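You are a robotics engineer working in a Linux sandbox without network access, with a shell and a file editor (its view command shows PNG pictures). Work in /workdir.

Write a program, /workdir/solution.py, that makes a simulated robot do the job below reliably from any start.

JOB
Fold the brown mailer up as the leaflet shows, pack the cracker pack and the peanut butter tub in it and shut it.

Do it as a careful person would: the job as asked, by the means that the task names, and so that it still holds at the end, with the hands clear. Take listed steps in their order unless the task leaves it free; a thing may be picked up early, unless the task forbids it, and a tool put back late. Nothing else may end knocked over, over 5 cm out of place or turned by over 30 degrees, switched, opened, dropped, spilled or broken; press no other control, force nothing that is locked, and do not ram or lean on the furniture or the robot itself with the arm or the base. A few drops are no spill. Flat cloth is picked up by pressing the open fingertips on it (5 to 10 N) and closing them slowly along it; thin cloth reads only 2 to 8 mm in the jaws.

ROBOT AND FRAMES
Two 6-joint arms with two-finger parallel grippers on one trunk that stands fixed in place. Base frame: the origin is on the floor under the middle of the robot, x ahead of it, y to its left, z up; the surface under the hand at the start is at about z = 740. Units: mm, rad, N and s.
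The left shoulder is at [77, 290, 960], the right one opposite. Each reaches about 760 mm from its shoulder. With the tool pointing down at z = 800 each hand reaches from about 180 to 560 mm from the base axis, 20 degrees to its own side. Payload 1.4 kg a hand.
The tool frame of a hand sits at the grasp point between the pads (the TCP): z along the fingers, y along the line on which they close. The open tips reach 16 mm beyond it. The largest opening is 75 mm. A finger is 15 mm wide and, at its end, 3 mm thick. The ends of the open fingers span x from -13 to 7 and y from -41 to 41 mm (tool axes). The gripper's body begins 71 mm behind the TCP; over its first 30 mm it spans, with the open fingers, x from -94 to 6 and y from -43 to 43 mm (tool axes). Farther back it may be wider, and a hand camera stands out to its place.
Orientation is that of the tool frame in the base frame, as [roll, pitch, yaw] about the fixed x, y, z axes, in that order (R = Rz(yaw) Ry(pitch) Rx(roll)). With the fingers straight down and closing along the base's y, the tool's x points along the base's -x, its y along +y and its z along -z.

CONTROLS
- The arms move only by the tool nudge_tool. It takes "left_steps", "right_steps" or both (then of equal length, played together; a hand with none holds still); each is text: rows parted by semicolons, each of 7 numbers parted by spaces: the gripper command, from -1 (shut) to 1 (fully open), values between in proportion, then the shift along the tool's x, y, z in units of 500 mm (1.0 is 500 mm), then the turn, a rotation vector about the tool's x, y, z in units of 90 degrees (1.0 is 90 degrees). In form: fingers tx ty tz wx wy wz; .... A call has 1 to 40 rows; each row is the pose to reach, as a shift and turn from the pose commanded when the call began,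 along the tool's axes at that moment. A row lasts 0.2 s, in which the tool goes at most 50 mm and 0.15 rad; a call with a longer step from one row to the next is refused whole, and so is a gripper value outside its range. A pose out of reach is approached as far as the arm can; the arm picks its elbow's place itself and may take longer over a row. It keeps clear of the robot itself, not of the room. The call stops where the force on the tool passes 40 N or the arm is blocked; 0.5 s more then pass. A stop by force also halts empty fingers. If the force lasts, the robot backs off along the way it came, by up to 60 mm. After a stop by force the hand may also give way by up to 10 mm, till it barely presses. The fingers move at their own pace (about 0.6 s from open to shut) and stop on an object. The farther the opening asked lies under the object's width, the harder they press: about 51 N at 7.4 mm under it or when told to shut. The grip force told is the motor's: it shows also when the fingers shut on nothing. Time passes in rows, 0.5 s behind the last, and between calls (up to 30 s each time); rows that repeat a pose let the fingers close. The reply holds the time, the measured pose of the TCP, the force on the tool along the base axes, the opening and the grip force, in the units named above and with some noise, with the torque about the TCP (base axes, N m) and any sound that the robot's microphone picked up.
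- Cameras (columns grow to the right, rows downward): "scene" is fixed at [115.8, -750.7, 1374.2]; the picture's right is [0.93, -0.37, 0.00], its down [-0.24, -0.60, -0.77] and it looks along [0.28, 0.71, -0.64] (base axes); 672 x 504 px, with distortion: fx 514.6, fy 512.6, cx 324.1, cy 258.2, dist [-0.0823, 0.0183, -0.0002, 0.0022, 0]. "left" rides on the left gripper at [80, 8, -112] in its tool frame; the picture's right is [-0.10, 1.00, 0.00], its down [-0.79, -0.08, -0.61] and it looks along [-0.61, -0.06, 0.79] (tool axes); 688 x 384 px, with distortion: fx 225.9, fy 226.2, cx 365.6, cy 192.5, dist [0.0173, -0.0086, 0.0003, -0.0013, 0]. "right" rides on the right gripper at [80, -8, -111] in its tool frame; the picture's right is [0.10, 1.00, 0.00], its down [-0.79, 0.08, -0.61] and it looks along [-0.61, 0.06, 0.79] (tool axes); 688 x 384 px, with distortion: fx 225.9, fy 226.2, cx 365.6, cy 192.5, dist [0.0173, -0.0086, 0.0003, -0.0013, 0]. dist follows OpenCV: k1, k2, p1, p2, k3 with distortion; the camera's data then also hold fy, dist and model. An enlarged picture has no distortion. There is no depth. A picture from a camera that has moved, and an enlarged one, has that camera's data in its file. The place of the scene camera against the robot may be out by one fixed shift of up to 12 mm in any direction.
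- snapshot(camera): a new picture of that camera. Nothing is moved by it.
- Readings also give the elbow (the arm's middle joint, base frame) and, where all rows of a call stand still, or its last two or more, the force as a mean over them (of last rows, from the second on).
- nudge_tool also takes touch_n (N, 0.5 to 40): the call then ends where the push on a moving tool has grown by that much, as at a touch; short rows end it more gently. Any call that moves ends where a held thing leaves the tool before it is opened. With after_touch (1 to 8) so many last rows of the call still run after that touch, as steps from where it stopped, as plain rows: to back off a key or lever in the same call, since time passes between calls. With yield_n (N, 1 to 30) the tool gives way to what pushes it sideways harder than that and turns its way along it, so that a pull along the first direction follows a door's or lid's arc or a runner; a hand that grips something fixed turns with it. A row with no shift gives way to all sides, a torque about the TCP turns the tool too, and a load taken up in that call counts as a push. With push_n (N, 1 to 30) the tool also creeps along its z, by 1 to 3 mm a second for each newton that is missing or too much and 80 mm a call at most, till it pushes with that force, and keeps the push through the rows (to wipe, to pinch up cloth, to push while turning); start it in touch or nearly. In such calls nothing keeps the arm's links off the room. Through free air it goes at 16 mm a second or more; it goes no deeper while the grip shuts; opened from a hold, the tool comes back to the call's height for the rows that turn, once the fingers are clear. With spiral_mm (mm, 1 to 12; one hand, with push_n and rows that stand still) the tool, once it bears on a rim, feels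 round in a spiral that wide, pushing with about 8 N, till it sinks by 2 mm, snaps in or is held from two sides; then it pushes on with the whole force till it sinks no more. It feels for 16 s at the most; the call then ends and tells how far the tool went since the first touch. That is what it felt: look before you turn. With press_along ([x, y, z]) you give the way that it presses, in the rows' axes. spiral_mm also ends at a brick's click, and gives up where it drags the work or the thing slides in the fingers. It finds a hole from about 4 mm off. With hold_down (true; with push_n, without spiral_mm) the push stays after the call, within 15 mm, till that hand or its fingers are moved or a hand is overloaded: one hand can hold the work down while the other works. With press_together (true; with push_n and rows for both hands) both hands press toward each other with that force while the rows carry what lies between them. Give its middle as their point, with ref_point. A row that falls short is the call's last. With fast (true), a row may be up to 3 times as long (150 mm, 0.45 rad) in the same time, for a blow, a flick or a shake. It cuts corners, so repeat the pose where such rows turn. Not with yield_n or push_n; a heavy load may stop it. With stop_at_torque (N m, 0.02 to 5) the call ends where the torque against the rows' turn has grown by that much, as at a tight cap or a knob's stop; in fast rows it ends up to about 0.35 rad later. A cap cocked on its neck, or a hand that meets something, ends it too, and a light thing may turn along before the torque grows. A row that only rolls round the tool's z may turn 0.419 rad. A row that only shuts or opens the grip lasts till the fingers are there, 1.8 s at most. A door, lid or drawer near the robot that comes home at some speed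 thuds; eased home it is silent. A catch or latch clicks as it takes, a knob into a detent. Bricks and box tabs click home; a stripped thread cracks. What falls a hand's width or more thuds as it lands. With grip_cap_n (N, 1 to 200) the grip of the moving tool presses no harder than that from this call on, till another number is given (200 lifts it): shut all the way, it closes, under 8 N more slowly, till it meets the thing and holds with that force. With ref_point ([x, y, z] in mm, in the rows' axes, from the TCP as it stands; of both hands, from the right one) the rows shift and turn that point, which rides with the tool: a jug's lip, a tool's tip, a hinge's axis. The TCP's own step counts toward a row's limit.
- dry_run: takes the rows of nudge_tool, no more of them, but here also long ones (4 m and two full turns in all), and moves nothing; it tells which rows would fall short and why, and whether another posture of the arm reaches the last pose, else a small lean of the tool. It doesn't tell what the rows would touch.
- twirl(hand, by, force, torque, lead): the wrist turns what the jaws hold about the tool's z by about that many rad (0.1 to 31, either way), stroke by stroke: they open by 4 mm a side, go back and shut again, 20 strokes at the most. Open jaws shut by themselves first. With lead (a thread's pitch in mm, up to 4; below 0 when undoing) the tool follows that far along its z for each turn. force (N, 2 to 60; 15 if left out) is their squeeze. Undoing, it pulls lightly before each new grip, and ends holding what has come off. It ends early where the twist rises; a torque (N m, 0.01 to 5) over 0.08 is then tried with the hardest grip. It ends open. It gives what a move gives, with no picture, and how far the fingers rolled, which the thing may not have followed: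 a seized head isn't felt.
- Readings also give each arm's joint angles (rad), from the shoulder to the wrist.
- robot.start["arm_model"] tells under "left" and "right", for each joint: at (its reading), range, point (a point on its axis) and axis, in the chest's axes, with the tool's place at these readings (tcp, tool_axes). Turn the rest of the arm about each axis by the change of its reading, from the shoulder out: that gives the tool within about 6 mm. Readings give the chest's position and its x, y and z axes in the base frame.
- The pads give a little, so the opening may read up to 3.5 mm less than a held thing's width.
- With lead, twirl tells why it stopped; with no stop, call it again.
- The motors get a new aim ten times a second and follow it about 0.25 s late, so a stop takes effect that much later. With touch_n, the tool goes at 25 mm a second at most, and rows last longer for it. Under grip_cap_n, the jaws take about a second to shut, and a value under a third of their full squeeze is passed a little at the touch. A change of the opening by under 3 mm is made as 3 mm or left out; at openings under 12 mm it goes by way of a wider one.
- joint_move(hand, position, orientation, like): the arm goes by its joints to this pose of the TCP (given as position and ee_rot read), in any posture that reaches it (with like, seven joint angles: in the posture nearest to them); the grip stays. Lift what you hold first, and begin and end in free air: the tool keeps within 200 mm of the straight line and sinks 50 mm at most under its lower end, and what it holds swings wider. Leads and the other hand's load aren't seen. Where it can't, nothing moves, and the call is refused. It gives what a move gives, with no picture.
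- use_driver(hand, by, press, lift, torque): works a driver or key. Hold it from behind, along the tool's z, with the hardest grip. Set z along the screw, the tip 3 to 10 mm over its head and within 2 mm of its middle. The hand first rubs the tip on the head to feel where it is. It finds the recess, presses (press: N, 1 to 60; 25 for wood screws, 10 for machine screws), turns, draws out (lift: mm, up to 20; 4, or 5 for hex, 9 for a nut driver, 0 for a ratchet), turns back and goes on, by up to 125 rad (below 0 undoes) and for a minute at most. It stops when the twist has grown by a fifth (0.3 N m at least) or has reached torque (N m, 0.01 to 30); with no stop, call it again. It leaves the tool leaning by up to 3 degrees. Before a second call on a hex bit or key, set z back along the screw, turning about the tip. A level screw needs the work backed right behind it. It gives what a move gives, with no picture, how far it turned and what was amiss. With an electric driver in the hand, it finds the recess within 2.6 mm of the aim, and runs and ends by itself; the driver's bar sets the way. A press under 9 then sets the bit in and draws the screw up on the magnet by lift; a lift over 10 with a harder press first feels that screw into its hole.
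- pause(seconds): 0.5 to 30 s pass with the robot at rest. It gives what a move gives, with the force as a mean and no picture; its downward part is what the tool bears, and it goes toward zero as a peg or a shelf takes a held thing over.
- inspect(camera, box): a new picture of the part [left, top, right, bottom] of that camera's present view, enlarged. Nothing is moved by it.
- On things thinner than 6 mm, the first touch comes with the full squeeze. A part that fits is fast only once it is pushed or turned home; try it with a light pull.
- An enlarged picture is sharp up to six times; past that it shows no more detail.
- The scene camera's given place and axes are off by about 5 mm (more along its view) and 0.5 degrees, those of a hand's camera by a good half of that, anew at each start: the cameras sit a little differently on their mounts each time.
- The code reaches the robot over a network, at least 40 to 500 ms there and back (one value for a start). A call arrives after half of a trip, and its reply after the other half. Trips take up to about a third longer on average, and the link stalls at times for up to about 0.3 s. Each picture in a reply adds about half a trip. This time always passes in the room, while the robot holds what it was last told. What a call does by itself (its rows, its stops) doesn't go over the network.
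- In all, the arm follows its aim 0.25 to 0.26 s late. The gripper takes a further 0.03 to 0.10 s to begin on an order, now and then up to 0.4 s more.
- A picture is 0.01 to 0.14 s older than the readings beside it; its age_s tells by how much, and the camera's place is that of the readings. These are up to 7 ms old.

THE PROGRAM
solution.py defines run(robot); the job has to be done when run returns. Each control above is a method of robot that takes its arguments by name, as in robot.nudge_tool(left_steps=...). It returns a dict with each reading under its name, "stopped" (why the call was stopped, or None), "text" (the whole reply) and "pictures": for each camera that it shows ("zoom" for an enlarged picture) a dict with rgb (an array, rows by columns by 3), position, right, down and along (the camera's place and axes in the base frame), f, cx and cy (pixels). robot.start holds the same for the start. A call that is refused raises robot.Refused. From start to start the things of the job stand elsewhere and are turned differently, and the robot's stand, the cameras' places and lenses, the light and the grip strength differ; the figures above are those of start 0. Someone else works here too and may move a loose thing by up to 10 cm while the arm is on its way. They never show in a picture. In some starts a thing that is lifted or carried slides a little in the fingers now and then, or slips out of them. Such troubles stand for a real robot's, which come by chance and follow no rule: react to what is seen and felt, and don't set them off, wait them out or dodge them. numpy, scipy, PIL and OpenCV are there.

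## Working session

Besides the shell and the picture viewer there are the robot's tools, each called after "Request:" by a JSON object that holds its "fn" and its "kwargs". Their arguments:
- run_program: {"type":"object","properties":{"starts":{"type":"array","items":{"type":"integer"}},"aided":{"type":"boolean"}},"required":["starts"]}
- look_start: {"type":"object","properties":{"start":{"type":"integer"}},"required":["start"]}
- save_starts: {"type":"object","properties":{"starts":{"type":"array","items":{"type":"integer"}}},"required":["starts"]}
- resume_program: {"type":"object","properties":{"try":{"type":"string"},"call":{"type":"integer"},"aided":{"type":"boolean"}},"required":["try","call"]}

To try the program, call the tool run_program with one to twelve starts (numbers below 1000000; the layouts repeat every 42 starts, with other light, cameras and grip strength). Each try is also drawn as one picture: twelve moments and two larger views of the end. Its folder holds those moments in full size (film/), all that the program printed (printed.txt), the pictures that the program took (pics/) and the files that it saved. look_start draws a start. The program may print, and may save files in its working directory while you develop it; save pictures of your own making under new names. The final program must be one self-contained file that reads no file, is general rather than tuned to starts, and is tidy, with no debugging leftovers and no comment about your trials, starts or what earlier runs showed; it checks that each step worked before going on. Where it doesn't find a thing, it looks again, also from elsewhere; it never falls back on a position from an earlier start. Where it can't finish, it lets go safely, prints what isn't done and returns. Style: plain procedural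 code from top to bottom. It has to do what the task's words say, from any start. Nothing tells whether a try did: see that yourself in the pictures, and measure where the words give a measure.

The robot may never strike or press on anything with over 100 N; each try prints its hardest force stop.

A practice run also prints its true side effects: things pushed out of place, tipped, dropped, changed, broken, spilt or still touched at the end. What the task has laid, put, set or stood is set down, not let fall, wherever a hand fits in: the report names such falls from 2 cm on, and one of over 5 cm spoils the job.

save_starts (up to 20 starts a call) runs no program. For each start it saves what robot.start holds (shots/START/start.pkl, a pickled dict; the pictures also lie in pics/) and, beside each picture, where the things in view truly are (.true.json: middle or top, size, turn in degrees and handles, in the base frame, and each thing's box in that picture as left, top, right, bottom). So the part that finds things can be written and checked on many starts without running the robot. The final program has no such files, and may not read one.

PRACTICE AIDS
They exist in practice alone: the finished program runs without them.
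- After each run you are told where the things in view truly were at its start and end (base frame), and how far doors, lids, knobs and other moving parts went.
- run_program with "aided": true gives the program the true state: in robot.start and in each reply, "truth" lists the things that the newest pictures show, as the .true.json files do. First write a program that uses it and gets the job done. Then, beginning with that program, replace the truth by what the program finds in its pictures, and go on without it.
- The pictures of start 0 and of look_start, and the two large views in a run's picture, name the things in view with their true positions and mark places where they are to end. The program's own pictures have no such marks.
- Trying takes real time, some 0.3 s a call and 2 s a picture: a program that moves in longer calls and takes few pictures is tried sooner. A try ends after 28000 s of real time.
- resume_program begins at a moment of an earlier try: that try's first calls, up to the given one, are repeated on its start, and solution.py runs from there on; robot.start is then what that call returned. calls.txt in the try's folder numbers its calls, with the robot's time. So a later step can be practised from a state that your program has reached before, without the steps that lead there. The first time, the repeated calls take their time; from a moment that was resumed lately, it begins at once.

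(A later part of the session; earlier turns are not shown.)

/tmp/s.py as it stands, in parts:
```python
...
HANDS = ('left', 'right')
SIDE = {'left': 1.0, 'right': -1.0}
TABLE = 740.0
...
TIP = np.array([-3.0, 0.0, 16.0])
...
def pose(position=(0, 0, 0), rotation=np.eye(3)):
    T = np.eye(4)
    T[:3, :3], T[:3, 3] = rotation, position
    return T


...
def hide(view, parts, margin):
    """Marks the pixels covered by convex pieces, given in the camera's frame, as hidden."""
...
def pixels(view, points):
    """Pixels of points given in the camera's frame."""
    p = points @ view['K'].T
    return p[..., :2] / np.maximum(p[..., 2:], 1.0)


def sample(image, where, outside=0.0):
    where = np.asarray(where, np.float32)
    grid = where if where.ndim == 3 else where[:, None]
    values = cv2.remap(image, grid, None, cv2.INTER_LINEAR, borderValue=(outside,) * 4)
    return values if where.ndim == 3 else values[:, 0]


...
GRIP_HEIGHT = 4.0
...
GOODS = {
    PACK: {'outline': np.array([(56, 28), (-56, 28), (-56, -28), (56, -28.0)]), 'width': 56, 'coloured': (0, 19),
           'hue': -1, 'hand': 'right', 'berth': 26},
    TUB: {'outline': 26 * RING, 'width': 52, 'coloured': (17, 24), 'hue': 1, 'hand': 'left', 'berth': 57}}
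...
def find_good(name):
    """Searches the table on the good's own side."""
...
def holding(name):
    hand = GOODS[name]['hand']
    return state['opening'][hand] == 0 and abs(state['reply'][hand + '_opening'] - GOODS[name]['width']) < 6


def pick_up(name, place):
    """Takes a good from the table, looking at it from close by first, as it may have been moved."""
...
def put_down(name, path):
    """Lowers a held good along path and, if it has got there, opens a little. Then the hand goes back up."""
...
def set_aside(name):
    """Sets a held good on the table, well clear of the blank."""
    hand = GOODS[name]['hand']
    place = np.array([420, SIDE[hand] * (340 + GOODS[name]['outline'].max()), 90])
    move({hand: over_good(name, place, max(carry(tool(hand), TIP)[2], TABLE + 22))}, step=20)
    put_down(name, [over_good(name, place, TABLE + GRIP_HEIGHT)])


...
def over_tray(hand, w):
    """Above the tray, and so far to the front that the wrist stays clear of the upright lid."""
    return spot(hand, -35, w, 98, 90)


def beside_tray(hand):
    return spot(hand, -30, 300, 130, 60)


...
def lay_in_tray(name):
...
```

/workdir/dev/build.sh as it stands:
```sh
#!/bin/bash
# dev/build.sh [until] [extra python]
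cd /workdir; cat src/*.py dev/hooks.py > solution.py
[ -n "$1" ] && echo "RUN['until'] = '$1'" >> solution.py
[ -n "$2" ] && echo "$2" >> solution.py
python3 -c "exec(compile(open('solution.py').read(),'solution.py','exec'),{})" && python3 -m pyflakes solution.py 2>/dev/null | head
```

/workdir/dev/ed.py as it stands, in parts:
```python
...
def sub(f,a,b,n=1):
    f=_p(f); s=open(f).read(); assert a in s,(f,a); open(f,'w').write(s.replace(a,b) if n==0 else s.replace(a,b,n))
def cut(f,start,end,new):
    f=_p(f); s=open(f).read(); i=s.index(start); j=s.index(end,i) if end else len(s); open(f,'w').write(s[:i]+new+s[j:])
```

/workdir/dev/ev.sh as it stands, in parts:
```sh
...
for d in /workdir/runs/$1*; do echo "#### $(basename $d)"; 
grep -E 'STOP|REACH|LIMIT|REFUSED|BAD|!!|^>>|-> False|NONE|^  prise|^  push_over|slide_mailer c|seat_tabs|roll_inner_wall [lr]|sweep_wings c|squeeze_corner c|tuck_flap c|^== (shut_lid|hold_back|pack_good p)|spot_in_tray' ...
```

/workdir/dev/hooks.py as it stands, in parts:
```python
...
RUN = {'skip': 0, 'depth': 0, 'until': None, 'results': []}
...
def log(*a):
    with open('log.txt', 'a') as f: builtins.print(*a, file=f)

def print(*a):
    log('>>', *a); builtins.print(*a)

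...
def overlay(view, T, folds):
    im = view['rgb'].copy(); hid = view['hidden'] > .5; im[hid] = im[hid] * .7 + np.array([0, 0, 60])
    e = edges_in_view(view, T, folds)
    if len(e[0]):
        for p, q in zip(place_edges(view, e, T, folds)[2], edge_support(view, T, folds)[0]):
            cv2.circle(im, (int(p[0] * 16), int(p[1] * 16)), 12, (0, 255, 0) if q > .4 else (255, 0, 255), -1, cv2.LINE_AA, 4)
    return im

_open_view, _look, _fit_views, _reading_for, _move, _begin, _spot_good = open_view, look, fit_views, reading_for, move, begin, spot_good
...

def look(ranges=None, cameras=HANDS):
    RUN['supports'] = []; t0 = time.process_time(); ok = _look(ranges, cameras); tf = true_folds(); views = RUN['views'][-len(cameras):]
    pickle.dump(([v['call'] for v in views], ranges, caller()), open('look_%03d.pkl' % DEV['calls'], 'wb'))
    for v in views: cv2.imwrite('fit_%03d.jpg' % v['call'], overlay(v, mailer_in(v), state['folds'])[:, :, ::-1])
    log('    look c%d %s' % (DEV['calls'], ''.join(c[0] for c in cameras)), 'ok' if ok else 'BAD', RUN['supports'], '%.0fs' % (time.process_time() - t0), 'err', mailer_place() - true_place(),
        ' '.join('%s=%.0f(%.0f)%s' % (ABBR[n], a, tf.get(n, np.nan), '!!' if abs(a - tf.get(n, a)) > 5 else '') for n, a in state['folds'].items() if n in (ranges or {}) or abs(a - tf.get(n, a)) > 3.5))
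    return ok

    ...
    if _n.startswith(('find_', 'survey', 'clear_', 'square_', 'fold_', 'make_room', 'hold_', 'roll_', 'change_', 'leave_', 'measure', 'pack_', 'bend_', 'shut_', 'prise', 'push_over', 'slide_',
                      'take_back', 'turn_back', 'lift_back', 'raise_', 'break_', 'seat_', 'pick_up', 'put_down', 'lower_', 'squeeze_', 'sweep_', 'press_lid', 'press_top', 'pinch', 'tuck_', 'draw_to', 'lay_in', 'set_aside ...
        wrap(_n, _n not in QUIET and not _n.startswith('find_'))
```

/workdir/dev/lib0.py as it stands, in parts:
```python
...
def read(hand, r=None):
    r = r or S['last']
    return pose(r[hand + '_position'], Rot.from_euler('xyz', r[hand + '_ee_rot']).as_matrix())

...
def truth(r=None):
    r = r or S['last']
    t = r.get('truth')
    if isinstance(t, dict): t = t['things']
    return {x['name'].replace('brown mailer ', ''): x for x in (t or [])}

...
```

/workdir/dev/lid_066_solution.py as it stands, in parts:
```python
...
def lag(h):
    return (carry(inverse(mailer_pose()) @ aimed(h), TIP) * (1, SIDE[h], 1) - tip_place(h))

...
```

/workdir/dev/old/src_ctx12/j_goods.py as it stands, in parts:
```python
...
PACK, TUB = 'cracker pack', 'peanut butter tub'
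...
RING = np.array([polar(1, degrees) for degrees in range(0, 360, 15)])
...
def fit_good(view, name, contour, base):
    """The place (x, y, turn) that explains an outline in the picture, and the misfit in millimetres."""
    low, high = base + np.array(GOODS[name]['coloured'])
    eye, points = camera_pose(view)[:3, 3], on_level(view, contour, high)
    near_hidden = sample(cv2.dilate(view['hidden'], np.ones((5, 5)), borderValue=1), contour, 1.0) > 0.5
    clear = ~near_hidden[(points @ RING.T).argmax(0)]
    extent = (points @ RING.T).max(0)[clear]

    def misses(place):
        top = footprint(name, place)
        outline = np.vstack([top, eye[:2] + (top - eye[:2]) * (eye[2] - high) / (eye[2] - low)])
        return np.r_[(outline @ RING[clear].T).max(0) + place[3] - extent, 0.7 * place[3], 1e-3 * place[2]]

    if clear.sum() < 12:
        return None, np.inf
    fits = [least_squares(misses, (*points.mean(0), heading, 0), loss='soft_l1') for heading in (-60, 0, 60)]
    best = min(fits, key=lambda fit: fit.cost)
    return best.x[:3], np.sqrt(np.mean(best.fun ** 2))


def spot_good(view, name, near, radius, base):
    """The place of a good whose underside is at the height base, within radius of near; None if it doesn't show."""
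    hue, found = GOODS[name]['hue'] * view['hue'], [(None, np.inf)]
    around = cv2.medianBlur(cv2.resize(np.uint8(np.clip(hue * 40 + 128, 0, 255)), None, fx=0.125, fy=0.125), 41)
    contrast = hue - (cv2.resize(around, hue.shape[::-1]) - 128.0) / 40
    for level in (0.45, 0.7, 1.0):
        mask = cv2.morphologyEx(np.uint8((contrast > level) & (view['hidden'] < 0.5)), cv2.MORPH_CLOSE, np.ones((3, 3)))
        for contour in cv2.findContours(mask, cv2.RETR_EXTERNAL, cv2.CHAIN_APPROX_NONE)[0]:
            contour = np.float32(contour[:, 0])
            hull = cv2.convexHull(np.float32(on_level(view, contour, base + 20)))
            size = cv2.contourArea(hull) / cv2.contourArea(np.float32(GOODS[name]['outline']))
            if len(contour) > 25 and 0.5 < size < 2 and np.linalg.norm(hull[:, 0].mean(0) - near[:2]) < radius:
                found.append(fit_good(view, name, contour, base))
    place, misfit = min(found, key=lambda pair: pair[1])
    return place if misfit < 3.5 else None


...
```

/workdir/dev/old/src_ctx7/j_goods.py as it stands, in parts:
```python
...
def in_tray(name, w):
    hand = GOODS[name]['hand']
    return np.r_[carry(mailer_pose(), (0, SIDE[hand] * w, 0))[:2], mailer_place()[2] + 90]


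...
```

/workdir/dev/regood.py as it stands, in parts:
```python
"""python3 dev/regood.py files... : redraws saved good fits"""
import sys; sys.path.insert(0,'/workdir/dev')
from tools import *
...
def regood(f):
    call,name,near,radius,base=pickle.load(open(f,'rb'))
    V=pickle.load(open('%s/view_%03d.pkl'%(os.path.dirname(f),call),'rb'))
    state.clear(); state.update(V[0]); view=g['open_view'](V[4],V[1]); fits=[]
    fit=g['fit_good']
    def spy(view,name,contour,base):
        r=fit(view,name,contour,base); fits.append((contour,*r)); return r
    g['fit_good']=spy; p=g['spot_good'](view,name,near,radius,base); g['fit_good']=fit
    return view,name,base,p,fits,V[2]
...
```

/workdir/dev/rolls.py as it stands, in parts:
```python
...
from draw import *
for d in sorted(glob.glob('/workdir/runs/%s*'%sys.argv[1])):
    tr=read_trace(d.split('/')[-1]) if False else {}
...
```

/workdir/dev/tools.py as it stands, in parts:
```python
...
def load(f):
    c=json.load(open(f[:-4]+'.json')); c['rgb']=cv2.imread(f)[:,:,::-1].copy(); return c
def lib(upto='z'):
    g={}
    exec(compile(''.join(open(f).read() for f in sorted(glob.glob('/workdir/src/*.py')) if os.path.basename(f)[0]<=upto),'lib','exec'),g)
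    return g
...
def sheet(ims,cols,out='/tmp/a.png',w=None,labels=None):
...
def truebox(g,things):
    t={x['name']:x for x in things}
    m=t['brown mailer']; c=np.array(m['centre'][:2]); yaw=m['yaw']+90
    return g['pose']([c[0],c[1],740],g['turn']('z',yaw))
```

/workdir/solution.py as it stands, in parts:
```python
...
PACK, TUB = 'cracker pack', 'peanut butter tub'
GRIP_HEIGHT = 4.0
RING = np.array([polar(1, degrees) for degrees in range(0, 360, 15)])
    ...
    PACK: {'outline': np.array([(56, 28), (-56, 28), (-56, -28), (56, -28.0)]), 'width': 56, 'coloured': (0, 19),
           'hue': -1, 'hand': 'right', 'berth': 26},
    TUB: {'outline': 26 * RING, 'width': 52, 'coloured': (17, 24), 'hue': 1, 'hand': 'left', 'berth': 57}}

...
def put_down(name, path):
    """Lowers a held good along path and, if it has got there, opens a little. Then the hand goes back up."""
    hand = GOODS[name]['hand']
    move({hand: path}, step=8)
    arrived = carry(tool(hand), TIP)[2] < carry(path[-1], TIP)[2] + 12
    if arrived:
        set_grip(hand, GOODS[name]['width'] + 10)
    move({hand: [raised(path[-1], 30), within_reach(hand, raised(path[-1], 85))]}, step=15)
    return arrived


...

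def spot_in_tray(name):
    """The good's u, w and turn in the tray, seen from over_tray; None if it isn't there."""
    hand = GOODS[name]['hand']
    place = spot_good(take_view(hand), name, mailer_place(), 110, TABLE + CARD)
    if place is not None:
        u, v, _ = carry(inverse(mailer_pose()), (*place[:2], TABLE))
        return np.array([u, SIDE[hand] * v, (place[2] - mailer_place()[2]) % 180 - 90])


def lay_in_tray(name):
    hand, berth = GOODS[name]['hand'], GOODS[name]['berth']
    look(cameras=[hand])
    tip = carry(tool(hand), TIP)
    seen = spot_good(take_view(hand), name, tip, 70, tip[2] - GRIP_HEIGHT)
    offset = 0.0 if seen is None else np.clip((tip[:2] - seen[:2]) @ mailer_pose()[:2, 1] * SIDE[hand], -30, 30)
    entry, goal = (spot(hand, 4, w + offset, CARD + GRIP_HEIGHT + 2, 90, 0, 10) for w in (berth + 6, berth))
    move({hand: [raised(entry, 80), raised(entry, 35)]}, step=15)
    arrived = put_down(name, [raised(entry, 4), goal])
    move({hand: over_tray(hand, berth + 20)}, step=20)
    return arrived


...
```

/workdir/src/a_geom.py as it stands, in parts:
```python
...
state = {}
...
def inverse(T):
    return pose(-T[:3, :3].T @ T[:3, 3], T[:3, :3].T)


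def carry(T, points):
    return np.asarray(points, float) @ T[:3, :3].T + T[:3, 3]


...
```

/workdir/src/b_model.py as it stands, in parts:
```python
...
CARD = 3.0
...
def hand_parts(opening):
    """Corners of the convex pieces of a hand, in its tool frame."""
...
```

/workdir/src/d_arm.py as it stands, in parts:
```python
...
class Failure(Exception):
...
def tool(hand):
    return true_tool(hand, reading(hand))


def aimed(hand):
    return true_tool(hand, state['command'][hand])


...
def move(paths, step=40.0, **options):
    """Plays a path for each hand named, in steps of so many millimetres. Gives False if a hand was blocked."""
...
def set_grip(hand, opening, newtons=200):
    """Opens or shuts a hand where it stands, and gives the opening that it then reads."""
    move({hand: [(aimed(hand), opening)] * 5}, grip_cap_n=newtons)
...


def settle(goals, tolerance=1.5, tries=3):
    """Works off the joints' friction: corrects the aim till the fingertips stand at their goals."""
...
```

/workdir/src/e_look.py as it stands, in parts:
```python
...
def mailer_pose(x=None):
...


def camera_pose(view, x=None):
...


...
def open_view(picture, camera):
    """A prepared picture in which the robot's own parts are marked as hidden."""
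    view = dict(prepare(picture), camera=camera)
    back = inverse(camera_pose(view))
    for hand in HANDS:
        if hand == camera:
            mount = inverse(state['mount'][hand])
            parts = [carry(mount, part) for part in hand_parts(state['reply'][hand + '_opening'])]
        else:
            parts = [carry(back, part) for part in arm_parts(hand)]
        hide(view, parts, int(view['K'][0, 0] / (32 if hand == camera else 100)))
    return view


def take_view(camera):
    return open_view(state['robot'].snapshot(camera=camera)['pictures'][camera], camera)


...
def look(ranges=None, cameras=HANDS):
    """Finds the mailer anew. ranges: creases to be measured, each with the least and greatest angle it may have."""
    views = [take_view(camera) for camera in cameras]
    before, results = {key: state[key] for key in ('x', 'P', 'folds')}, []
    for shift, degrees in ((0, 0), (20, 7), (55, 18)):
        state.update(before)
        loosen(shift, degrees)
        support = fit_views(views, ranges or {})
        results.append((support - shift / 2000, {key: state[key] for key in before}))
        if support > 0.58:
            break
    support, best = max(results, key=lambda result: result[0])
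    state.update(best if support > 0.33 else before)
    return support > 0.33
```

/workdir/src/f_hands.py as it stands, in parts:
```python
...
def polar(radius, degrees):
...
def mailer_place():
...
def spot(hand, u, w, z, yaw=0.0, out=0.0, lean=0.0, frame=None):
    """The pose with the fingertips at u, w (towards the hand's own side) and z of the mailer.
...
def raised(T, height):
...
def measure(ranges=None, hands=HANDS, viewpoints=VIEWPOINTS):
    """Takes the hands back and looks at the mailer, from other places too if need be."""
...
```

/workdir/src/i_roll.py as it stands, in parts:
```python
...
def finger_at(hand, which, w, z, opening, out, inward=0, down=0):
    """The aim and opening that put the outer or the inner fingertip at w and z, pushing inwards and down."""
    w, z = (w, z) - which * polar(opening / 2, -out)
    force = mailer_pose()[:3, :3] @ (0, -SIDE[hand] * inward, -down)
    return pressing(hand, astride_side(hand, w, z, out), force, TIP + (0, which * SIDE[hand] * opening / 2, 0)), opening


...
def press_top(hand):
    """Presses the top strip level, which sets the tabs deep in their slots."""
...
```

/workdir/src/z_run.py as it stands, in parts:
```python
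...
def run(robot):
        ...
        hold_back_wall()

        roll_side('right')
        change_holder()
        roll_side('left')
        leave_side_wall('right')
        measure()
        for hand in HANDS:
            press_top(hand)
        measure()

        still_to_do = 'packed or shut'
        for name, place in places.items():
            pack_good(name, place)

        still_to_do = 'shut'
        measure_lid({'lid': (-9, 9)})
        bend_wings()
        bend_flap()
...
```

View /tmp/a.png

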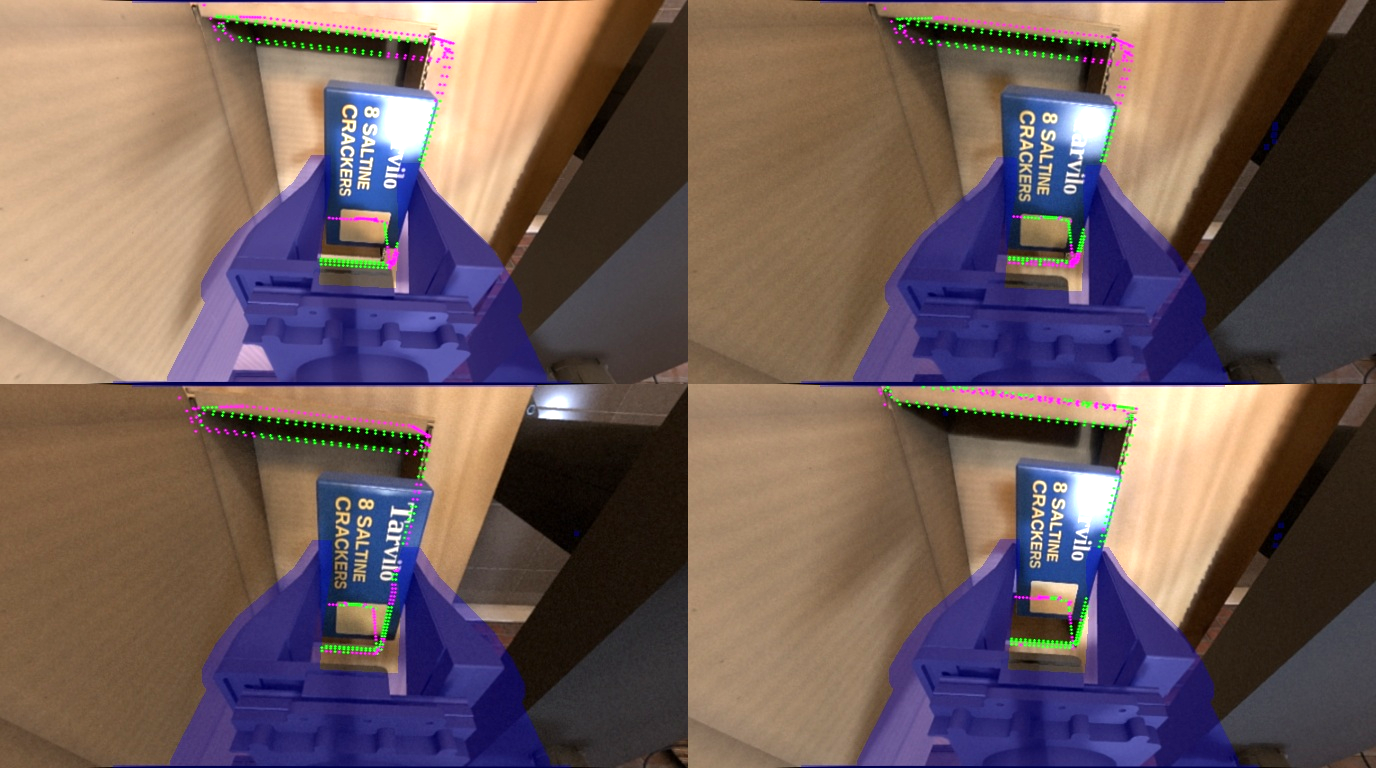

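```bash
cd /workdir; cp -r src /tmp/src_109; cat > dev/relay.py <<'E'
"""python3 dev/relay.py RUN... : redoes the looks and good fits of lay_in_tray / spot_in_tray with the present src"""
import sys,re; sys.path.insert(0,'/workdir/dev')
from tools import *
g=lib('z'); state=g['state']
def load_view(d,c): return pickle.load(open('%s/view_%03d.pkl'%(d,c),'rb'))
def true_uv(truth,name):
    m=truth['brown mailer']; a=np.radians((m['yaw']+270)%360-180); R=np.array([[np.cos(a),np.sin(a)],[-np.sin(a),np.cos(a)]])
    return R@(np.array(truth[name]['centre'][:2])-m['centre'][:2])
def est_uv(p): return g['carry'](g['inverse'](g['mailer_pose']()),(*p[:2],740))[:2]
def enter(V,keep):
    state.clear(); state.update(V[0]); state.update(keep); g['take_view']=lambda camera:g['open_view'](V[4],camera)
def kept(): return {k:state[k] for k in ('x','P','folds')}
res={}
for pre in sys.argv[1:]:
  for d in sorted(glob.glob('runs/%s*'%pre)):
    text=open(d+'/log.txt').read(); line=d[5:].replace('_start','_')
    for m in re.finditer(r'look c(\d+) [lr] .*\n.*good c(\d+) (\w+) lay_in_tray.*\n(?:.*(?:STOP|LIMIT|put_down|lay_in_tray).*\n)*.*good c(\d+) \w+ spot_in_tray',text):
        name=g['PACK'] if m[3][0]=='c' else g['TUB']; hand=g['GOODS'][name]['hand']
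        V=load_view(d,int(m[1])); enter(V,{}); g['look'](cameras=[hand]); keep=kept()
        V=load_view(d,int(m[2])); enter(V,keep); tip=g['carry'](g['tool'](hand),g['TIP'])
        p=g['spot_good'](g['take_view'](hand),name,tip,70,tip[2]-g['GRIP_HEIGHT'])
        e1=np.full(2,np.nan) if p is None else est_uv(p)-true_uv(V[2],name)
        V=load_view(d,int(m[4])); enter(V,keep); s=g['spot_in_tray'](name)
        e2=np.full(2,np.nan) if s is None else s[:2]*(1,g['SIDE'][hand])-true_uv(V[2],name)
        res.setdefault(name,[]).append(np.r_[e1,e2]); line+=' | %s %3.0f %3.0f, %3.0f %3.0f'%(name[0],*e1,*e2)
    print(line,flush=True)
for n,r in res.items(): r=np.array(r); print(n,'mean',np.nanmean(r,0),'std',np.nanstd(r,0),'max',np.nanmax(abs(r),0))
E
python3 dev/relay.py 093 098 109 | tail -2
python3 - <<'E'
exec(open('/workdir/dev/ed.py').read())
sub('e_look', """        if hand == camera:
            mount = inverse(state['mount'][hand])
            parts = [carry(mount, part) for part in hand_parts(state['reply'][hand + '_opening'])]
""", """        if hand == camera:
            mount = inverse(state['mount'][hand])
            parts = [carry(mount, part) for part in hand_parts(state['reply'][hand + '_opening'])]
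""")
E
cat dev/ed.py; cat src/a_geom.py | head -30
```

```text
cracker pack mean [ 1.7 -1.7  0.4 -1.2] std [3.8 2.5 1.3 2.9] max [13.4  8.6  3.2  9.6]
peanut butter tub mean [ 0.4 -1.6  0.5 -1.4] std [1.5 2.  1.9 1.7] max [3.1 7.4 5.  6.6]
def _p(f): return '/workdir/'+f if '/' in f else '/workdir/src/'+f+'.py'
def sub(f,a,b,n=1):
    f=_p(f); s=open(f).read(); assert a in s,(f,a); open(f,'w').write(s.replace(a,b) if n==0 else s.replace(a,b,n))
def cut(f,start,end,new):
    f=_p(f); s=open(f).read(); i=s.index(start); j=s.index(end,i) if end else len(s); open(f,'w').write(s[:i]+new+s[j:])
import re

import cv2
import numpy as np
from scipy.optimize import least_squares
from scipy.spatial.distance import cdist
from scipy.spatial.transform import Rotation

HANDS = ('left', 'right')
SIDE = {'left': 1.0, 'right': -1.0}
TABLE = 740.0
DOWN = np.diag([-1.0, 1.0, -1.0])
TIP = np.array([-3.0, 0.0, 16.0])
state = {}


# ---------------------------------------------------------------- poses

def pose(position=(0, 0, 0), rotation=np.eye(3)):
    T = np.eye(4)
    T[:3, :3], T[:3, 3] = rotation, position
    return T


def turn(axes, *degrees):
    """Rotation about the fixed axes named, in that order."""
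    return Rotation.from_euler(axes, degrees if len(axes) > 1 else degrees[0], degrees=True).as_matrix()


def spin(vector):
```

```bash
cd /workdir; python3 - <<'E'
exec(open('/workdir/dev/ed.py').read())
sub('e_look', '''def look(ranges=None, cameras=HANDS):
    """Finds the mailer anew. ranges: creases to be measured, each with the least and greatest angle it may have."""
    views = [take_view(camera) for camera in cameras]
''', '''def look(ranges=None, cameras=HANDS, obstacles=()):
    """Finds the mailer anew.

    ranges: creases to be measured, each with the least and greatest angle it may have;
    obstacles: convex pieces in the base frame that block the view.
    """
    views = [take_view(camera) for camera in cameras]
    for view in views:
        hide(view, [carry(inverse(camera_pose(view)), corners) for corners in obstacles], 4)
''')
sub('j_goods', """    look(cameras=[hand])
""", """    look(cameras=[hand], obstacles=[held_bulk(name)])
""")
sub('j_goods', """def lay_in_tray(name):
""", '''def held_bulk(name):
    """Corners of the space that a held good may take up."""
    return carry(tool(GOODS[name]['hand']), np.array([(1.15 * x, y, z) for x, y in GOODS[name]['outline'] for z in (-5, 30)]))


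def lay_in_tray(name):
''')
sub('dev/relay.py', "g['look'](cameras=[hand])", "g['look'](cameras=[hand],obstacles=[g['held_bulk'](name)])")
sub('dev/hooks.py', "def look(ranges=None, cameras=HANDS):", "def look(ranges=None, cameras=HANDS, obstacles=()):")
sub('dev/hooks.py', "_look(ranges, cameras)", "_look(ranges, cameras, obstacles)")
E
python3 dev/relay.py 093 098 109
```

```text
093_42 | c   0  -1,   0  -0 | p   1  -2,   1  -4
093_44 | c   0  -3,  -2   0 | p   1   0,   1   0
093_51 | c   1   0,   2   0 | p   0  -2,   0  -1
093_52 | c   0  -1,   1  -0 | p   1  -7,   2  -4
093_55 | c   1  -1,   0   0 | p  -2  -2,  -1  -2
093_57 | c   0  -2,  -0  -2 | p   1  -3,  -1  -1
093_58 | c   1  -0,   2   1 | p   1   0,   1   0
093_61 | c   3  -8,  -8 -10 | p   1  -2,   5   1
093_85 | c  -0  -1,  -1  -1 | p   3  -2,   2  -3
093_88 | c   1  -2,  -2  -1 | p  -2   0,  -3  -1
093_95 | c   1  -2,   2  -1 | p  -1  -1,   0  -0
093_96 | c   0  -2,  -0   1 | p   0  -0,  -1   0
098_130 | c   1   1,   1  -0 | p   1   1,   5  -0
098_133 | c   2   1, -10  -1 | p   2  -1,   5   0
098_137 | c   1   1,   2  -1 | p nan nan,  -1  -0
098_140 | c   1  -0,   1  -0 | p   1  -1,   1  -1
109_62 | c   2   1,   0   2 | p   1  -1,  -1  -1
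109_63 | c   1   0,   1  -1 | p   1  -4,   0  -3
109_64 | c   0  -1,   0   0 | p  -3  -3,  -2  -2
109_65 | c   1   1,   0  -1 | p   1   1,   1  -2
109_66 | c   8  -3,   0  -2 | p   0  -2,   0  -1
109_67 | c   4  -7,   4 -10 | p   0  -1,  -1  -2
109_68 | c   1  -7,   1  -9 | p  -0  -1,  -0  -2
109_69 | c  -0  -1,   0  -2 | p   2  -0,   1   1
109_70 | c   0  -0,   1  -1 | p   2  -0,  -1  -1
109_71 | c   5  -3,   0  -1 | p  -3  -7,   1  -7
cracker pack mean [ 1.3 -1.5 -0.1 -1.6] std [1.8 2.5 2.8 3.1] max [ 7.8  8.1  9.5 10.5]
peanut butter tub mean [ 0.4 -1.6  0.5 -1.4] std [1.5 2.  1.9 1.7] max [3.3 7.4 5.1 6.6]
```

```bash
cd /workdir; python3 - <<'E'
import sys; sys.argv=['x']
exec(open('/workdir/dev/relay.py').read().split('res={}')[0])
ims=[]
for d,c in (('093_start61',310),('109_start67',281),('109_start68',330),('109_start71',306),('109_start66',319),('109_start70',327)):
    V=load_view('runs/'+d,c); enter(V,{}); fv=g['fit_views']; out=[]; p0=g['mailer_place']()
    def spy(views,ranges):
        s=fv(views,ranges); out.append('%.2f %s'%(s,g['mailer_place']()-p0)); spy.v=views[0]; return s
    g['fit_views']=spy; print(d,np.sqrt(np.diag(state['P']))[-3:],end=' '); g['look'](cameras=['right'],obstacles=[g['held_bulk'](g['PACK'])]); g['fit_views']=fv
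    print(out); v=spy.v; ims.append(overlay(g,v,g['mailer_in'](v),state['folds'],1.5)[:, 250:780])
sheet(ims,3)
E
```

```text
093_start61 [2.8 3.5 0.5] ['0.54 [-0.   0.1  0. ]', '0.71 [-0.   6.   0.2]']
109_start67 [2.7 3.1 0.4] ['0.54 [-0.6 -0.1 -0.1]', '0.71 [-3.3  6.   0.1]']
109_start68 [2.6 3.1 0.4] ['0.53 [0.1 0.2 0. ]', '0.65 [-0.5  5.   0.1]']
109_start71 [2.8 3.5 0.5] ['0.65 [ 0.1 -0.1  0. ]']
109_start66 [2.7 3.2 0.5] ['0.81 [0.2 0.  0. ]']
109_start70 [2.6 2.9 0.4] ['0.55 [-0.3 -0.2 -0.1]', '0.53 [-0.3 -0.3 -0.2]', '0.56 [-0.6  0.6 -0.1]']
```

View /tmp/a.png

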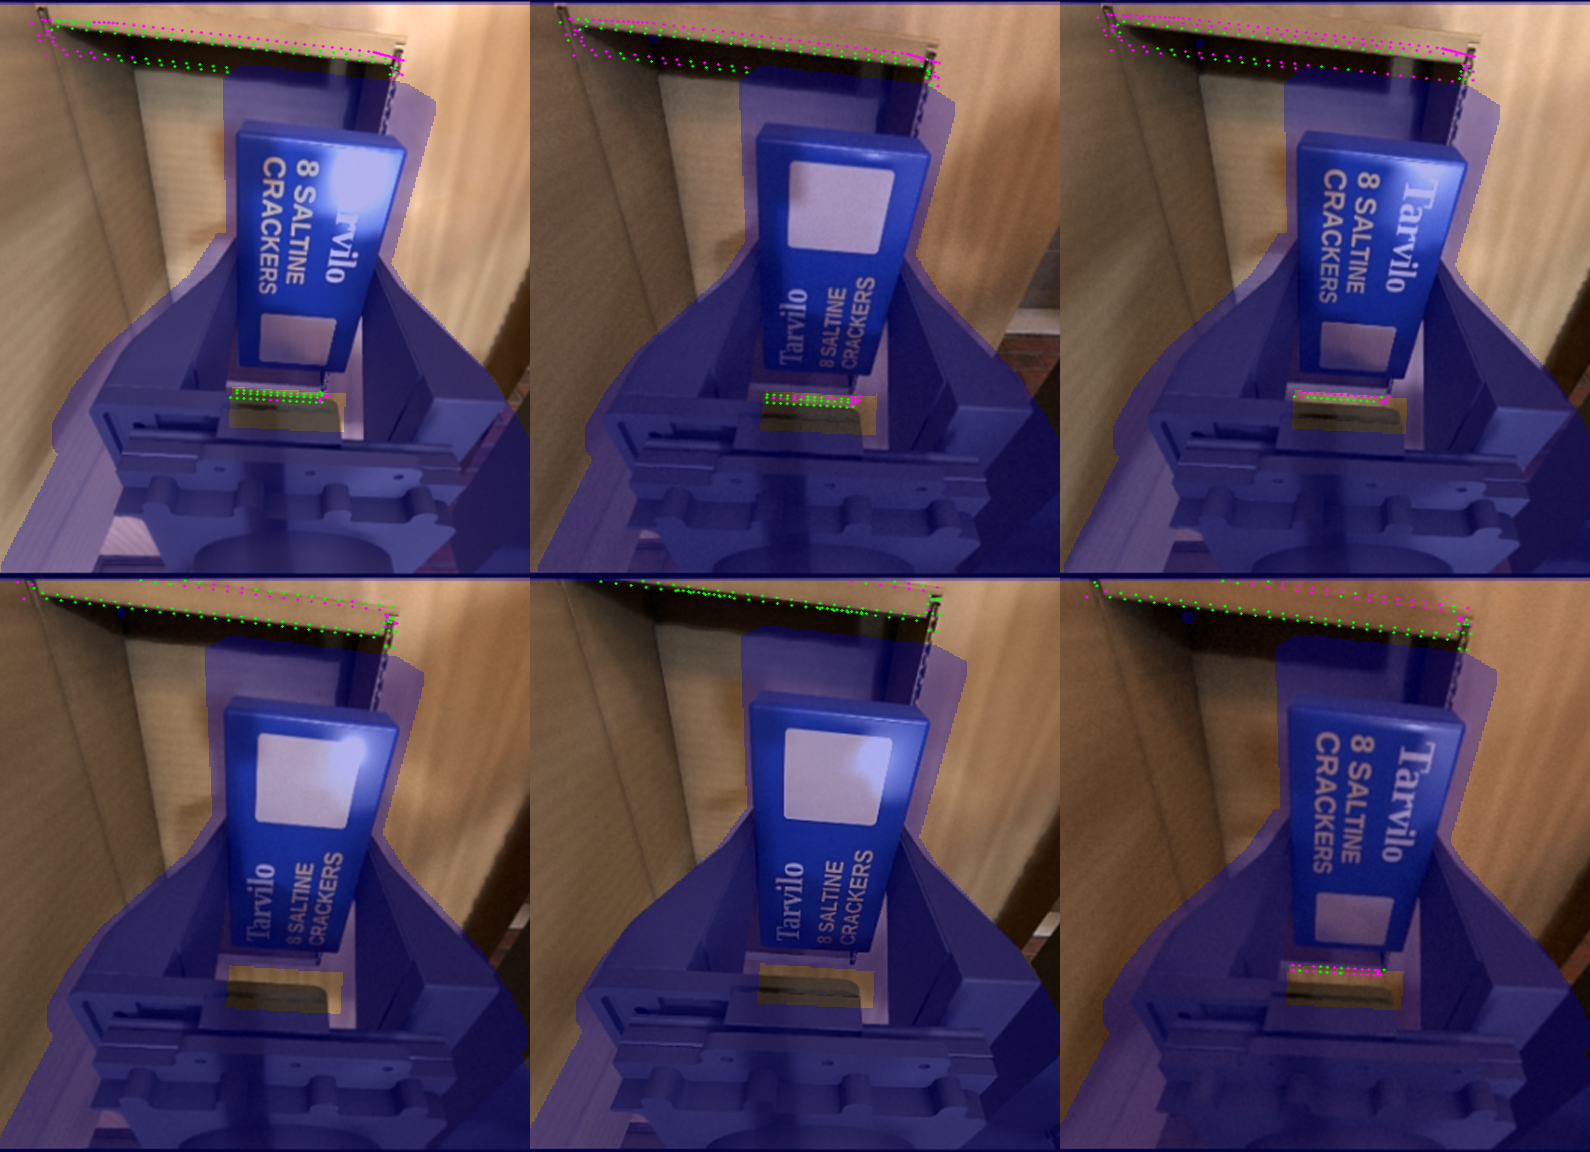

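```bash
cd /workdir; cp /tmp/src_109/e_look.py /tmp/src_109/j_goods.py src/; python3 - <<'E'
exec(open('/workdir/dev/ed.py').read())
sub('e_look', '''def look(ranges=None, cameras=HANDS):
    """Finds the mailer anew. ranges: creases to be measured, each with the least and greatest angle it may have."""
''', '''def look(ranges=None, cameras=HANDS, enough=0.58):
    """Finds the mailer anew, searching ever wider till enough of its rims meet edges in the pictures.

    ranges: creases to be measured, each with the least and greatest angle it may have.
    """
''')
sub('e_look', "if support > 0.58:", "if support > enough:")
sub('j_goods', """    look(cameras=[hand])
""", """    look(cameras=[hand], enough=0.42)
""")
sub('j_goods', '''    """The place (x, y, turn) that explains an outline in the picture, and the misfit in millimetres."""
''', '''    """The place (x, y, turn) that explains an outline in the picture, and the misfit in millimetres.

    The rim that faces the camera counts least for the place: it shines, and a wall may hide it.
    """
''')
sub('j_goods', '''    return best.x[:3], np.sqrt(np.mean(best.fun ** 2))
''', '''    trust = np.r_[np.where(RING[clear] @ (eye[:2] - best.x[:2]) > 0, 0.25, 1), 3, 1]
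    return least_squares(lambda place: trust * misses(place), best.x).x[:3], np.sqrt(np.mean(best.fun ** 2))
''')
sub('dev/relay.py', "obstacles=[g['held_bulk'](name)]", "enough=0.42")
sub('dev/hooks.py', "def look(ranges=None, cameras=HANDS, obstacles=()):", "def look(ranges=None, cameras=HANDS, enough=0.58):")
sub('dev/hooks.py', "_look(ranges, cameras, obstacles)", "_look(ranges, cameras, enough)")
E
python3 dev/relay.py 093 098 109; grep -h -B1 "lay_in_tray<" runs/{093,098,109}*/log.txt | grep -o "ok \[0\.[0-9]*" | sort | head -8
```

```text
093_42 | c  -0  -2,  -1  -2 | p   1  -2,  -0  -3
093_44 | c   3  -4,  -0  -1 | p   1   1,   1   0
093_51 | c   2  -1,   1  -1 | p   0  -2,  -0  -1
093_52 | c   4  -2,   2  -2 | p   0  -4,   1  -3
093_55 | c   0  -2,  -2  -1 | p  -3  -5,  -1  -2
093_57 | c   1  -3,   0  -3 | p   0  -5,  -1  -1
093_58 | c  -0  -2,   0  -1 | p   0  -1,   1  -0
093_61 | c   2  -3, -10  -3 | p  -0 -10,   3  -5
093_85 | c   3  -2,  -3  -3 | p   3  -3,   0  -2
093_88 | c   4  -3,  -0  -2 | p  -3  -1,  -3  -1
093_95 | c   1  -4,   1  -2 | p  -1  -2,  -0  -0
093_96 | c   0  -3,  -0  -0 | p  -0  -1,  -1  -0
098_130 | c   1   1,  -0  -2 | p   0 -10,   2  -8
098_133 | c   2   1, -10  -1 | p  -0 -12,   2  -8
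098_137 | c   1   0,   1  -2 | p nan nan,  -1  -0
098_140 | c   1  -1,   0  -1 | p   1  -3,   0  -1
109_62 | c   2   0,  -0   0 | p   1  -1,  -1  -1
109_63 | c   3  -0,   1  -2 | p   0  -4,  -0  -3
109_64 | c   2  -2,  -0  -1 | p  -3  -3,  -2  -2
109_65 | c   2   1,  -1  -2 | p   0   1,  -1  -1
109_66 | c  10  -3,  -1  -3 | p  -0  -2,   0  -2
109_67 | c  -0  -1,  -1  -2 | p  -1  -1,  -2  -2
109_68 | c   0  -2,   1  -2 | p  -1  -2,  -0  -3
109_69 | c   2  -1,   2  -3 | p   4  -1,   2   2
109_70 | c  -1   0,  -0  -1 | p   2  -1,  -1  -1
109_71 | c   7  -3,  -0  -2 | p  -4  -3,  -1  -5
cracker pack mean [ 2.  -1.5 -0.8 -1.8] std [2.3 1.5 2.9 0.9] max [ 9.8  3.7 10.1  3.3]
peanut butter tub mean [-0.1 -3.  -0.1 -2. ] std [1.7 3.1 1.4 2.2] max [ 3.6 11.5  3.3  7.7]
ok [0.52
ok [0.52
ok [0.54
ok [0.54
ok [0.55
ok [0.55
ok [0.56
ok [0.56
```

```bash
cd /workdir; cp /tmp/src_109/j_goods.py src/; python3 - <<'E'
exec(open('/workdir/dev/ed.py').read())
sub('j_goods', """    look(cameras=[hand])
""", """    look(cameras=[hand], enough=0.42)
""")
sub('j_goods', '''def spot_good(view, name, near, radius, base):
''', '''def on_far_rim(view, place, height):
    """Corrects the tub's place by the rim that faces away from the camera: the near one shines, or a wall hides it."""
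    T = camera_pose(view)
    outward = np.array([polar(1, degrees) for degrees in range(0, 360, 4)])
    outward = outward[outward @ (T[:2, 3] - place[:2]) < 0]
    shifts = np.mgrid[-9:9.1:0.5, -9:9.1:0.5].reshape(2, -1).T

    def ring(radius):
        points = place[:2] + shifts[:, None] + radius * outward
        return pixels(view, carry(inverse(T), np.dstack([points, np.full(points.shape[:2], height)])))

    inside, outside = ring(24.5), ring(27.5)
    steps = (sample(view['hue'], inside) - sample(view['hue'], outside)) * (1 - sample(view['hidden'], outside, 1.0))
    scores = np.clip(steps, 0, 0.8).sum(1) * (1 - (shifts ** 2).sum(1) / 600)
    return place + np.r_[shifts[scores.argmax()], 0]


def spot_good(view, name, near, radius, base):
''')
sub('j_goods', '''    return place if misfit < 3.5 else None
''', '''    if misfit < 3.5:
        return on_far_rim(view, place, base + GOODS[TUB]['coloured'][1]) if name == TUB else place
''')
sub('dev/relay.py', "enough=0.42", "enough=0.42 if hand=='right' else 0.58")
E
sed -n 30,60p src/a_geom.py | grep -A3 "def carry"; python3 dev/relay.py 093 098 109 | cut -d'|' -f1,3
```

```text
def carry(T, points):
    return np.asarray(points, float) @ T[:3, :3].T + T[:3, 3]


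093_42 | p   4  -1,  -1  -3
093_44 | p   2  -0,  -1   0
093_51 | p   3  -2,  -0  -2
093_52 | p   2  -2,   0  -2
093_55 | p  -3  -2,  -2  -3
093_57 | p   2  -3,  -2  -2
093_58 | p   4  -0,  -0  -1
093_61 | p   4  -2,  -1  -0
093_85 | p   5  -2,  -1  -2
093_88 | p  -1   2,  -4  -2
093_95 | p   3  -2,  -1  -1
093_96 | p  -4  -3,  -2  -2
098_130 | p   4   2,  -2   0
098_133 | p   3  -1,  -0   0
098_137 | p nan nan,  -2  -2
098_140 | p   3  -2,  -0  -2
109_62 | p   2   1,  -3  -2
109_63 | p   4  -4,  -1  -3
109_64 | p   1  -2,  -2  -2
109_65 | p   3   1,  -2  -0
109_66 | p   2  -2,  -0  -2
109_67 | p   3   1,  -2  -4
109_68 | p   2  -1,  -2  -3
109_69 | p   4   2,  -0  -2
109_70 | p   5  -1,  -1  -2
109_71 | p  -2  -2,  -3  -3
cracker pack mean [ 0.7 -0.7 -0.6 -0.2] std [1.8 1.2 2.8 0.8] max [ 6.4  3.  10.3  1.9]
peanut butter tub mean [ 2.2 -1.  -1.4 -1.7] std [2.3 1.6 1.  1.1] max [5.3 4.2 3.6 3.9]
```

```bash
cd /workdir; python3 - <<'E'
import sys,re; sys.argv=['x']
exec(open('/workdir/dev/regood.py').read().split("if __name__")[0])
rim=g['on_far_rim']; out=[]
def spy(view,place,h):
    p=rim(view,place,h); out.append(p[:2]-place[:2]); return p
g['on_far_rim']=spy
for d in sorted(glob.glob('runs/109*')):
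    for m in re.finditer(r'good c(\d+) peanut (pick_up|find_good)',open(d+'/log.txt').read()):
        regood('%s/good_%03d.pkl'%(d,int(m[1]))); print(m[2][0],out[-1],end=' ')
E
python3 - <<'E'
exec(open('/workdir/dev/ed.py').read())
sub('j_goods', "'berth': 26}", "'berth': 27}")
sub('j_goods', "'berth': 57}", "'berth': 55}")
cut('j_goods', "def spot_in_tray(name):", None, '''def in_tray(hand, w, u=4):
    return spot(hand, u, w, CARD + GRIP_HEIGHT + 2, 90, 0, 10)


def lay_in_tray(name):
    """Lowers a held good into the tray, allowing for how it sits in the fingers and for the arm's lag."""
    hand, berth = GOODS[name]['hand'], GOODS[name]['berth']
    look(cameras=[hand], enough=0.42)
    tip = carry(tool(hand), TIP)
    seen = spot_good(take_view(hand), name, tip, 70, tip[2] - GRIP_HEIGHT)
    offset = 0.0 if seen is None else np.clip((tip[:2] - seen[:2]) @ mailer_pose()[:2, 1] * SIDE[hand], -30, 30)
    entry = in_tray(hand, berth + offset + 5)
    move({hand: [raised(entry, 80), raised(entry, 35)]}, step=15)
    put_down(name, [raised(entry, 4), in_tray(hand, berth + offset - 3)])
    move({hand: over_tray(hand, berth + 20)}, step=20)


def spot_in_tray(name):
    """The good's u and w in the tray; None if it isn't there."""
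    hand = GOODS[name]['hand']
    move({hand: (over_tray(hand, GOODS[name]['berth'] + 20), 75)})
    look(cameras=[hand], enough=0.42)
    place = spot_good(take_view(hand), name, mailer_place(), 110, TABLE + CARD)
    if place is not None:
        return carry(inverse(mailer_pose()), (*place[:2], TABLE))[:2] * (1, SIDE[hand])


def berth_good(name):
    """Slides a good in the tray to where the lid's wing can pass beside it. Gives False if it isn't in the tray."""
    hand, berth = GOODS[name]['hand'], GOODS[name]['berth']
    seen = spot_in_tray(name)
    for _ in range(3):
        if seen is None or abs(seen[1] - berth) < 5:
            break
        u, w = np.clip(seen, (-10, 0), (20, 75))
        grasp = in_tray(hand, w, u)
        move({hand: [(raised(grasp, 80), GOODS[name]['width'] + 12), raised(grasp, 35)]}, step=15)
        settle({hand: raised(grasp, 33)})
        move({hand: pose(mailer_pose()[:3, :3] @ (0, 0, -35)) @ aimed(hand)}, step=8)
        set_grip(hand, 0, 12)
        put_down(name, [in_tray(hand, berth + 3 * np.sign(berth - w))])
        seen = spot_in_tray(name)
    return seen is not None


def pack_good(name, place):
    """Lays a good on the tray's floor, so that the lid's wings and flap can go in beside it."""
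    hand = GOODS[name]['hand']
    for _ in range(4):
        measure()
        move({side: beside_tray(side) for side in HANDS})
        pick_up(name, place)
        way = [spot(hand, -35, w, z, 90) for w, z in ((310, 22), (230, 22), (190, 98))]
        if move({hand: way + [over_tray(hand, GOODS[name]['berth'])]}, step=25) and holding(name):
            lay_in_tray(name)
        if holding(name):
            move({hand: way[::-1]}, step=25)
            set_aside(name)
        else:
            packed = berth_good(name)
            move({hand: [over_tray(hand, 190), beside_tray(hand)]})
            if packed:
                return
        place = find_good(name)
    raise Failure('the %s could not be packed' % name)
''')
sub('j_goods', "pose(mailer_pose()[:3, :3] @ (0, 0, -35)) @ aimed(hand)", "raised(aimed(hand), -35)")
sub('j_goods', '''    arrived = carry(tool(hand), TIP)[2] < carry(path[-1], TIP)[2] + 12
    if arrived:
''', '''    if carry(tool(hand), TIP)[2] < carry(path[-1], TIP)[2] + 12:
''')
sub('j_goods', "    return arrived\n", "")
sub('z_run', '''            press_top(hand)
        measure()
''', '''            press_top(hand)
''')
E
grep -n "put_down\|arrived" src/*.py
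```

```text
f [-1.  -0.5] p [0. 2.] p [0. 2.] f [-1.  0.] p [-1.  2.] f [-1.5  0. ] p [-0.5  2. ] f [-0.5 -1. ] p [-1.  0.] f [-1.5  0. ] p [-1.   0.5] f [-0.5  0.5] p [-1.   0.5] p [-1.   0.5] f [-1.5  0.5] p [-0.5  1. ] f [-2.  1.] p [-0.5  1.5] f [-2.  1.] p [-1.5  1. ] f [-1.   0.5] p [-1.  0.] f [-1.  -0.5] p [-1.5  0. ] f [-0.5 -1.5] p [-1.  -0.5] f [-1.  -0.5] p [-1.5  0.5] f [-3.5 -0.5] p [-1.   0.5] f [-2.  -0.5] p [-0.5  2. ] f [-1.5  1.5] p [0.5 2. ] f [-1.5  0.5] p [-0.5  2.5] f [-1.5  1. ] p [-1.5  0.5] src/j_goods.py:135:def put_down(name, path):
src/j_goods.py:149:    put_down(name, [over_good(name, place, TABLE + GRIP_HEIGHT)])
src/j_goods.py:186:    put_down(name, [raised(entry, 4), in_tray(hand, berth + offset - 3)])
src/j_goods.py:213:        put_down(name, [in_tray(hand, berth + 3 * np.sign(berth - w))])
```

```bash
cd /workdir; python3 - <<'E'
exec(open('/workdir/dev/ed.py').read())
sub('j_goods', """        put_down(name, [in_tray(hand, berth + 3 * np.sign(berth - w))])
""", """        slide = mailer_pose()[:3, :3] @ (4 - u, SIDE[hand] * (berth - w + 3 * np.sign(berth - w)), 0)
        put_down(name, [pose(slide) @ tool(hand)])
""")
sub('dev/hooks.py', "'lay_in', ", "'lay_in', 'berth_', ")
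E
cat > /tmp/x.py <<'E'
_lay = lay_in_tray
def lay_in_tray(name):
    b = GOODS[name]['berth']; GOODS[name]['berth'] = b + (12 if name == TUB else -10); _lay(name); GOODS[name]['berth'] = b
E
dev/build.sh "" "$(cat /tmp/x.py)"
```

```text
(no output)
```

Request:
{"fn": "resume_program", "kwargs": {"try": "109_start71", "call": 292, "aided": true}}

```text
start 71: the program ran to its end; ended at 843 s after 126 calls; force stops 1, the hardest at 40 N; side effects: none; picture: runs/110_start71/film.png
truly, at the start (base frame, mm): brown mailer middle [287.0, 38.0, 741.0], turned -74.0 degrees; cracker pack middle [386.0, -364.0, 749.0], turned 153.0 degrees; brown mailer inside top [291.0, 39.0, 743.0], turned -74.0 degrees; peanut butter tub middle [428.0, 372.0, 752.0], turned -103.0 degrees; orange t-shirt middle [315.0, -678.0, 768.0], its own corners (two of the hem, then the upper outer ends) [[317.0, -634.0, 742.0], [305.0, -704.0, 741.0], [381.0, -655.0, 751.0], [345.0, -604.0, 741.0]], the middle of its top edge [349.0, -622.0, 754.0], 19% lying open; brown mailer left inner wall middle [228.0, 248.0, 741.0], turned to 0.0 degrees (shut 90.0, open 0.0); brown mailer left wall top middle [238.0, 212.0, 741.0], turned to 0.0 degrees (shut 90.0, open 0.0); brown mailer right inner wall middle [347.0, -172.0, 741.0], turned to 0.0 degrees (shut 90.0, open 0.0); brown mailer left back ear middle [346.0, 195.0, 741.0], turned to 0.0 degrees (shut 90.0, open 0.0); brown mailer left outer wall middle [248.0, 175.0, 741.0], turned to 0.0 degrees (shut 90.0, open 0.0); brown mailer left lid wing middle [448.0, 211.0, 741.0], turned to 0.0 degrees (shut 90.0, open 0.0); brown mailer right wall top middle [336.0, -136.0, 741.0], turned to 0.0 degrees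 (shut 90.0, open 0.0); brown mailer left front ear middle [154.0, 141.0, 741.0], turned to -0.0 degrees (shut 90.0, open 0.0)
truly, at the end (base frame, mm): brown mailer middle [358.0, 0.0, 741.0], turned -90.0 degrees; cracker pack middle [418.0, -389.0, 749.0], turned -89.0 degrees; brown mailer right wall top middle [358.0, -105.0, 811.0], turned to 87.4 degrees (shut 90.0, open 0.0); brown mailer left wall top middle [359.0, 105.0, 811.0], turned to 89.3 degrees (shut 90.0, open 0.0); brown mailer right outer wall middle [358.0, -109.0, 776.0], turned to 89.6 degrees (shut 90.0, open 0.0); brown mailer right inner wall middle [358.0, -102.0, 777.0], turned to 91.9 degrees (shut 90.0, open 0.0); brown mailer left outer wall middle [359.0, 108.0, 776.0], turned to 89.6 degrees (shut 90.0, open 0.0); brown mailer left inner wall middle [359.0, 101.0, 777.0], turned to 90.1 degrees (shut 90.0, open 0.0); brown mailer left lid wing middle [359.0, 95.0, 782.0], turned to 94.4 degrees (shut 90.0, open 0.0); brown mailer lid middle [359.0, 0.0, 808.0], turned to 90.9 degrees (shut 90.0, open 0.0); brown mailer front wall middle [291.0, 0.0, 776.0], turned to 89.2 degrees (shut 90.0, open 0.0); brown mailer tuck flap middle [294.0, 0.0, 775.0], turned to 88.7 degrees (shut 90.0, open 0.0); brown mailer back wall middle [424.0, -1.0, 776.0], turned to 91.1 degrees (shut 90.0, open 0.0); orange t-shirt middle [315.0, -678.0, 768.0], its own corners (two of the hem, then the upper outer ends) [[317.0, -634.0, 742.0], [305.0, -704.0, 741.0], [381.0, -655.0, 751.0], [345.0, -604.0, 741.0]], the middle of its top edge [349.0, -622.0, 754.0], 19% lying open
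truly, parts that move: brown mailer left inner wall turns from 90 (shut) to 0 (open) degrees: 0 at the start, -0.1 to 109.9 on the way, 90.1 at the end; brown mailer left wall top turns from 90 (shut) to 0 (open) degrees: 0 at the start, 0 to 98.2 on the way, 89.3 at the end; brown mailer right inner wall turns from 90 (shut) to 0 (open) degrees: 0 at the start, -0.1 to 110.4 on the way, 91.9 at the end; brown mailer left back ear turns from 90 (shut) to 0 (open) degrees: 0 at the start, 0 to 130.2 on the way, 89.6 at the end; brown mailer left outer wall turns from 90 (shut) to 0 (open) degrees: 0 at the start, 0 to 90.4 on the way, 89.6 at the end; brown mailer left lid wing turns from 90 (shut) to 0 (open) degrees: 0 at the start, 0 to 165.1 on the way, 94.4 at the end; brown mailer right wall top turns from 90 (shut) to 0 (open) degrees: 0 at the start, 0 to 98.9 on the way, 87.4 at the end; brown mailer left front ear turns from 90 (shut) to 0 (open) degrees: -0 at the start, -48.1 to 164 on the way, 89.6 at the end
The mailer is folded, packed and shut.
```

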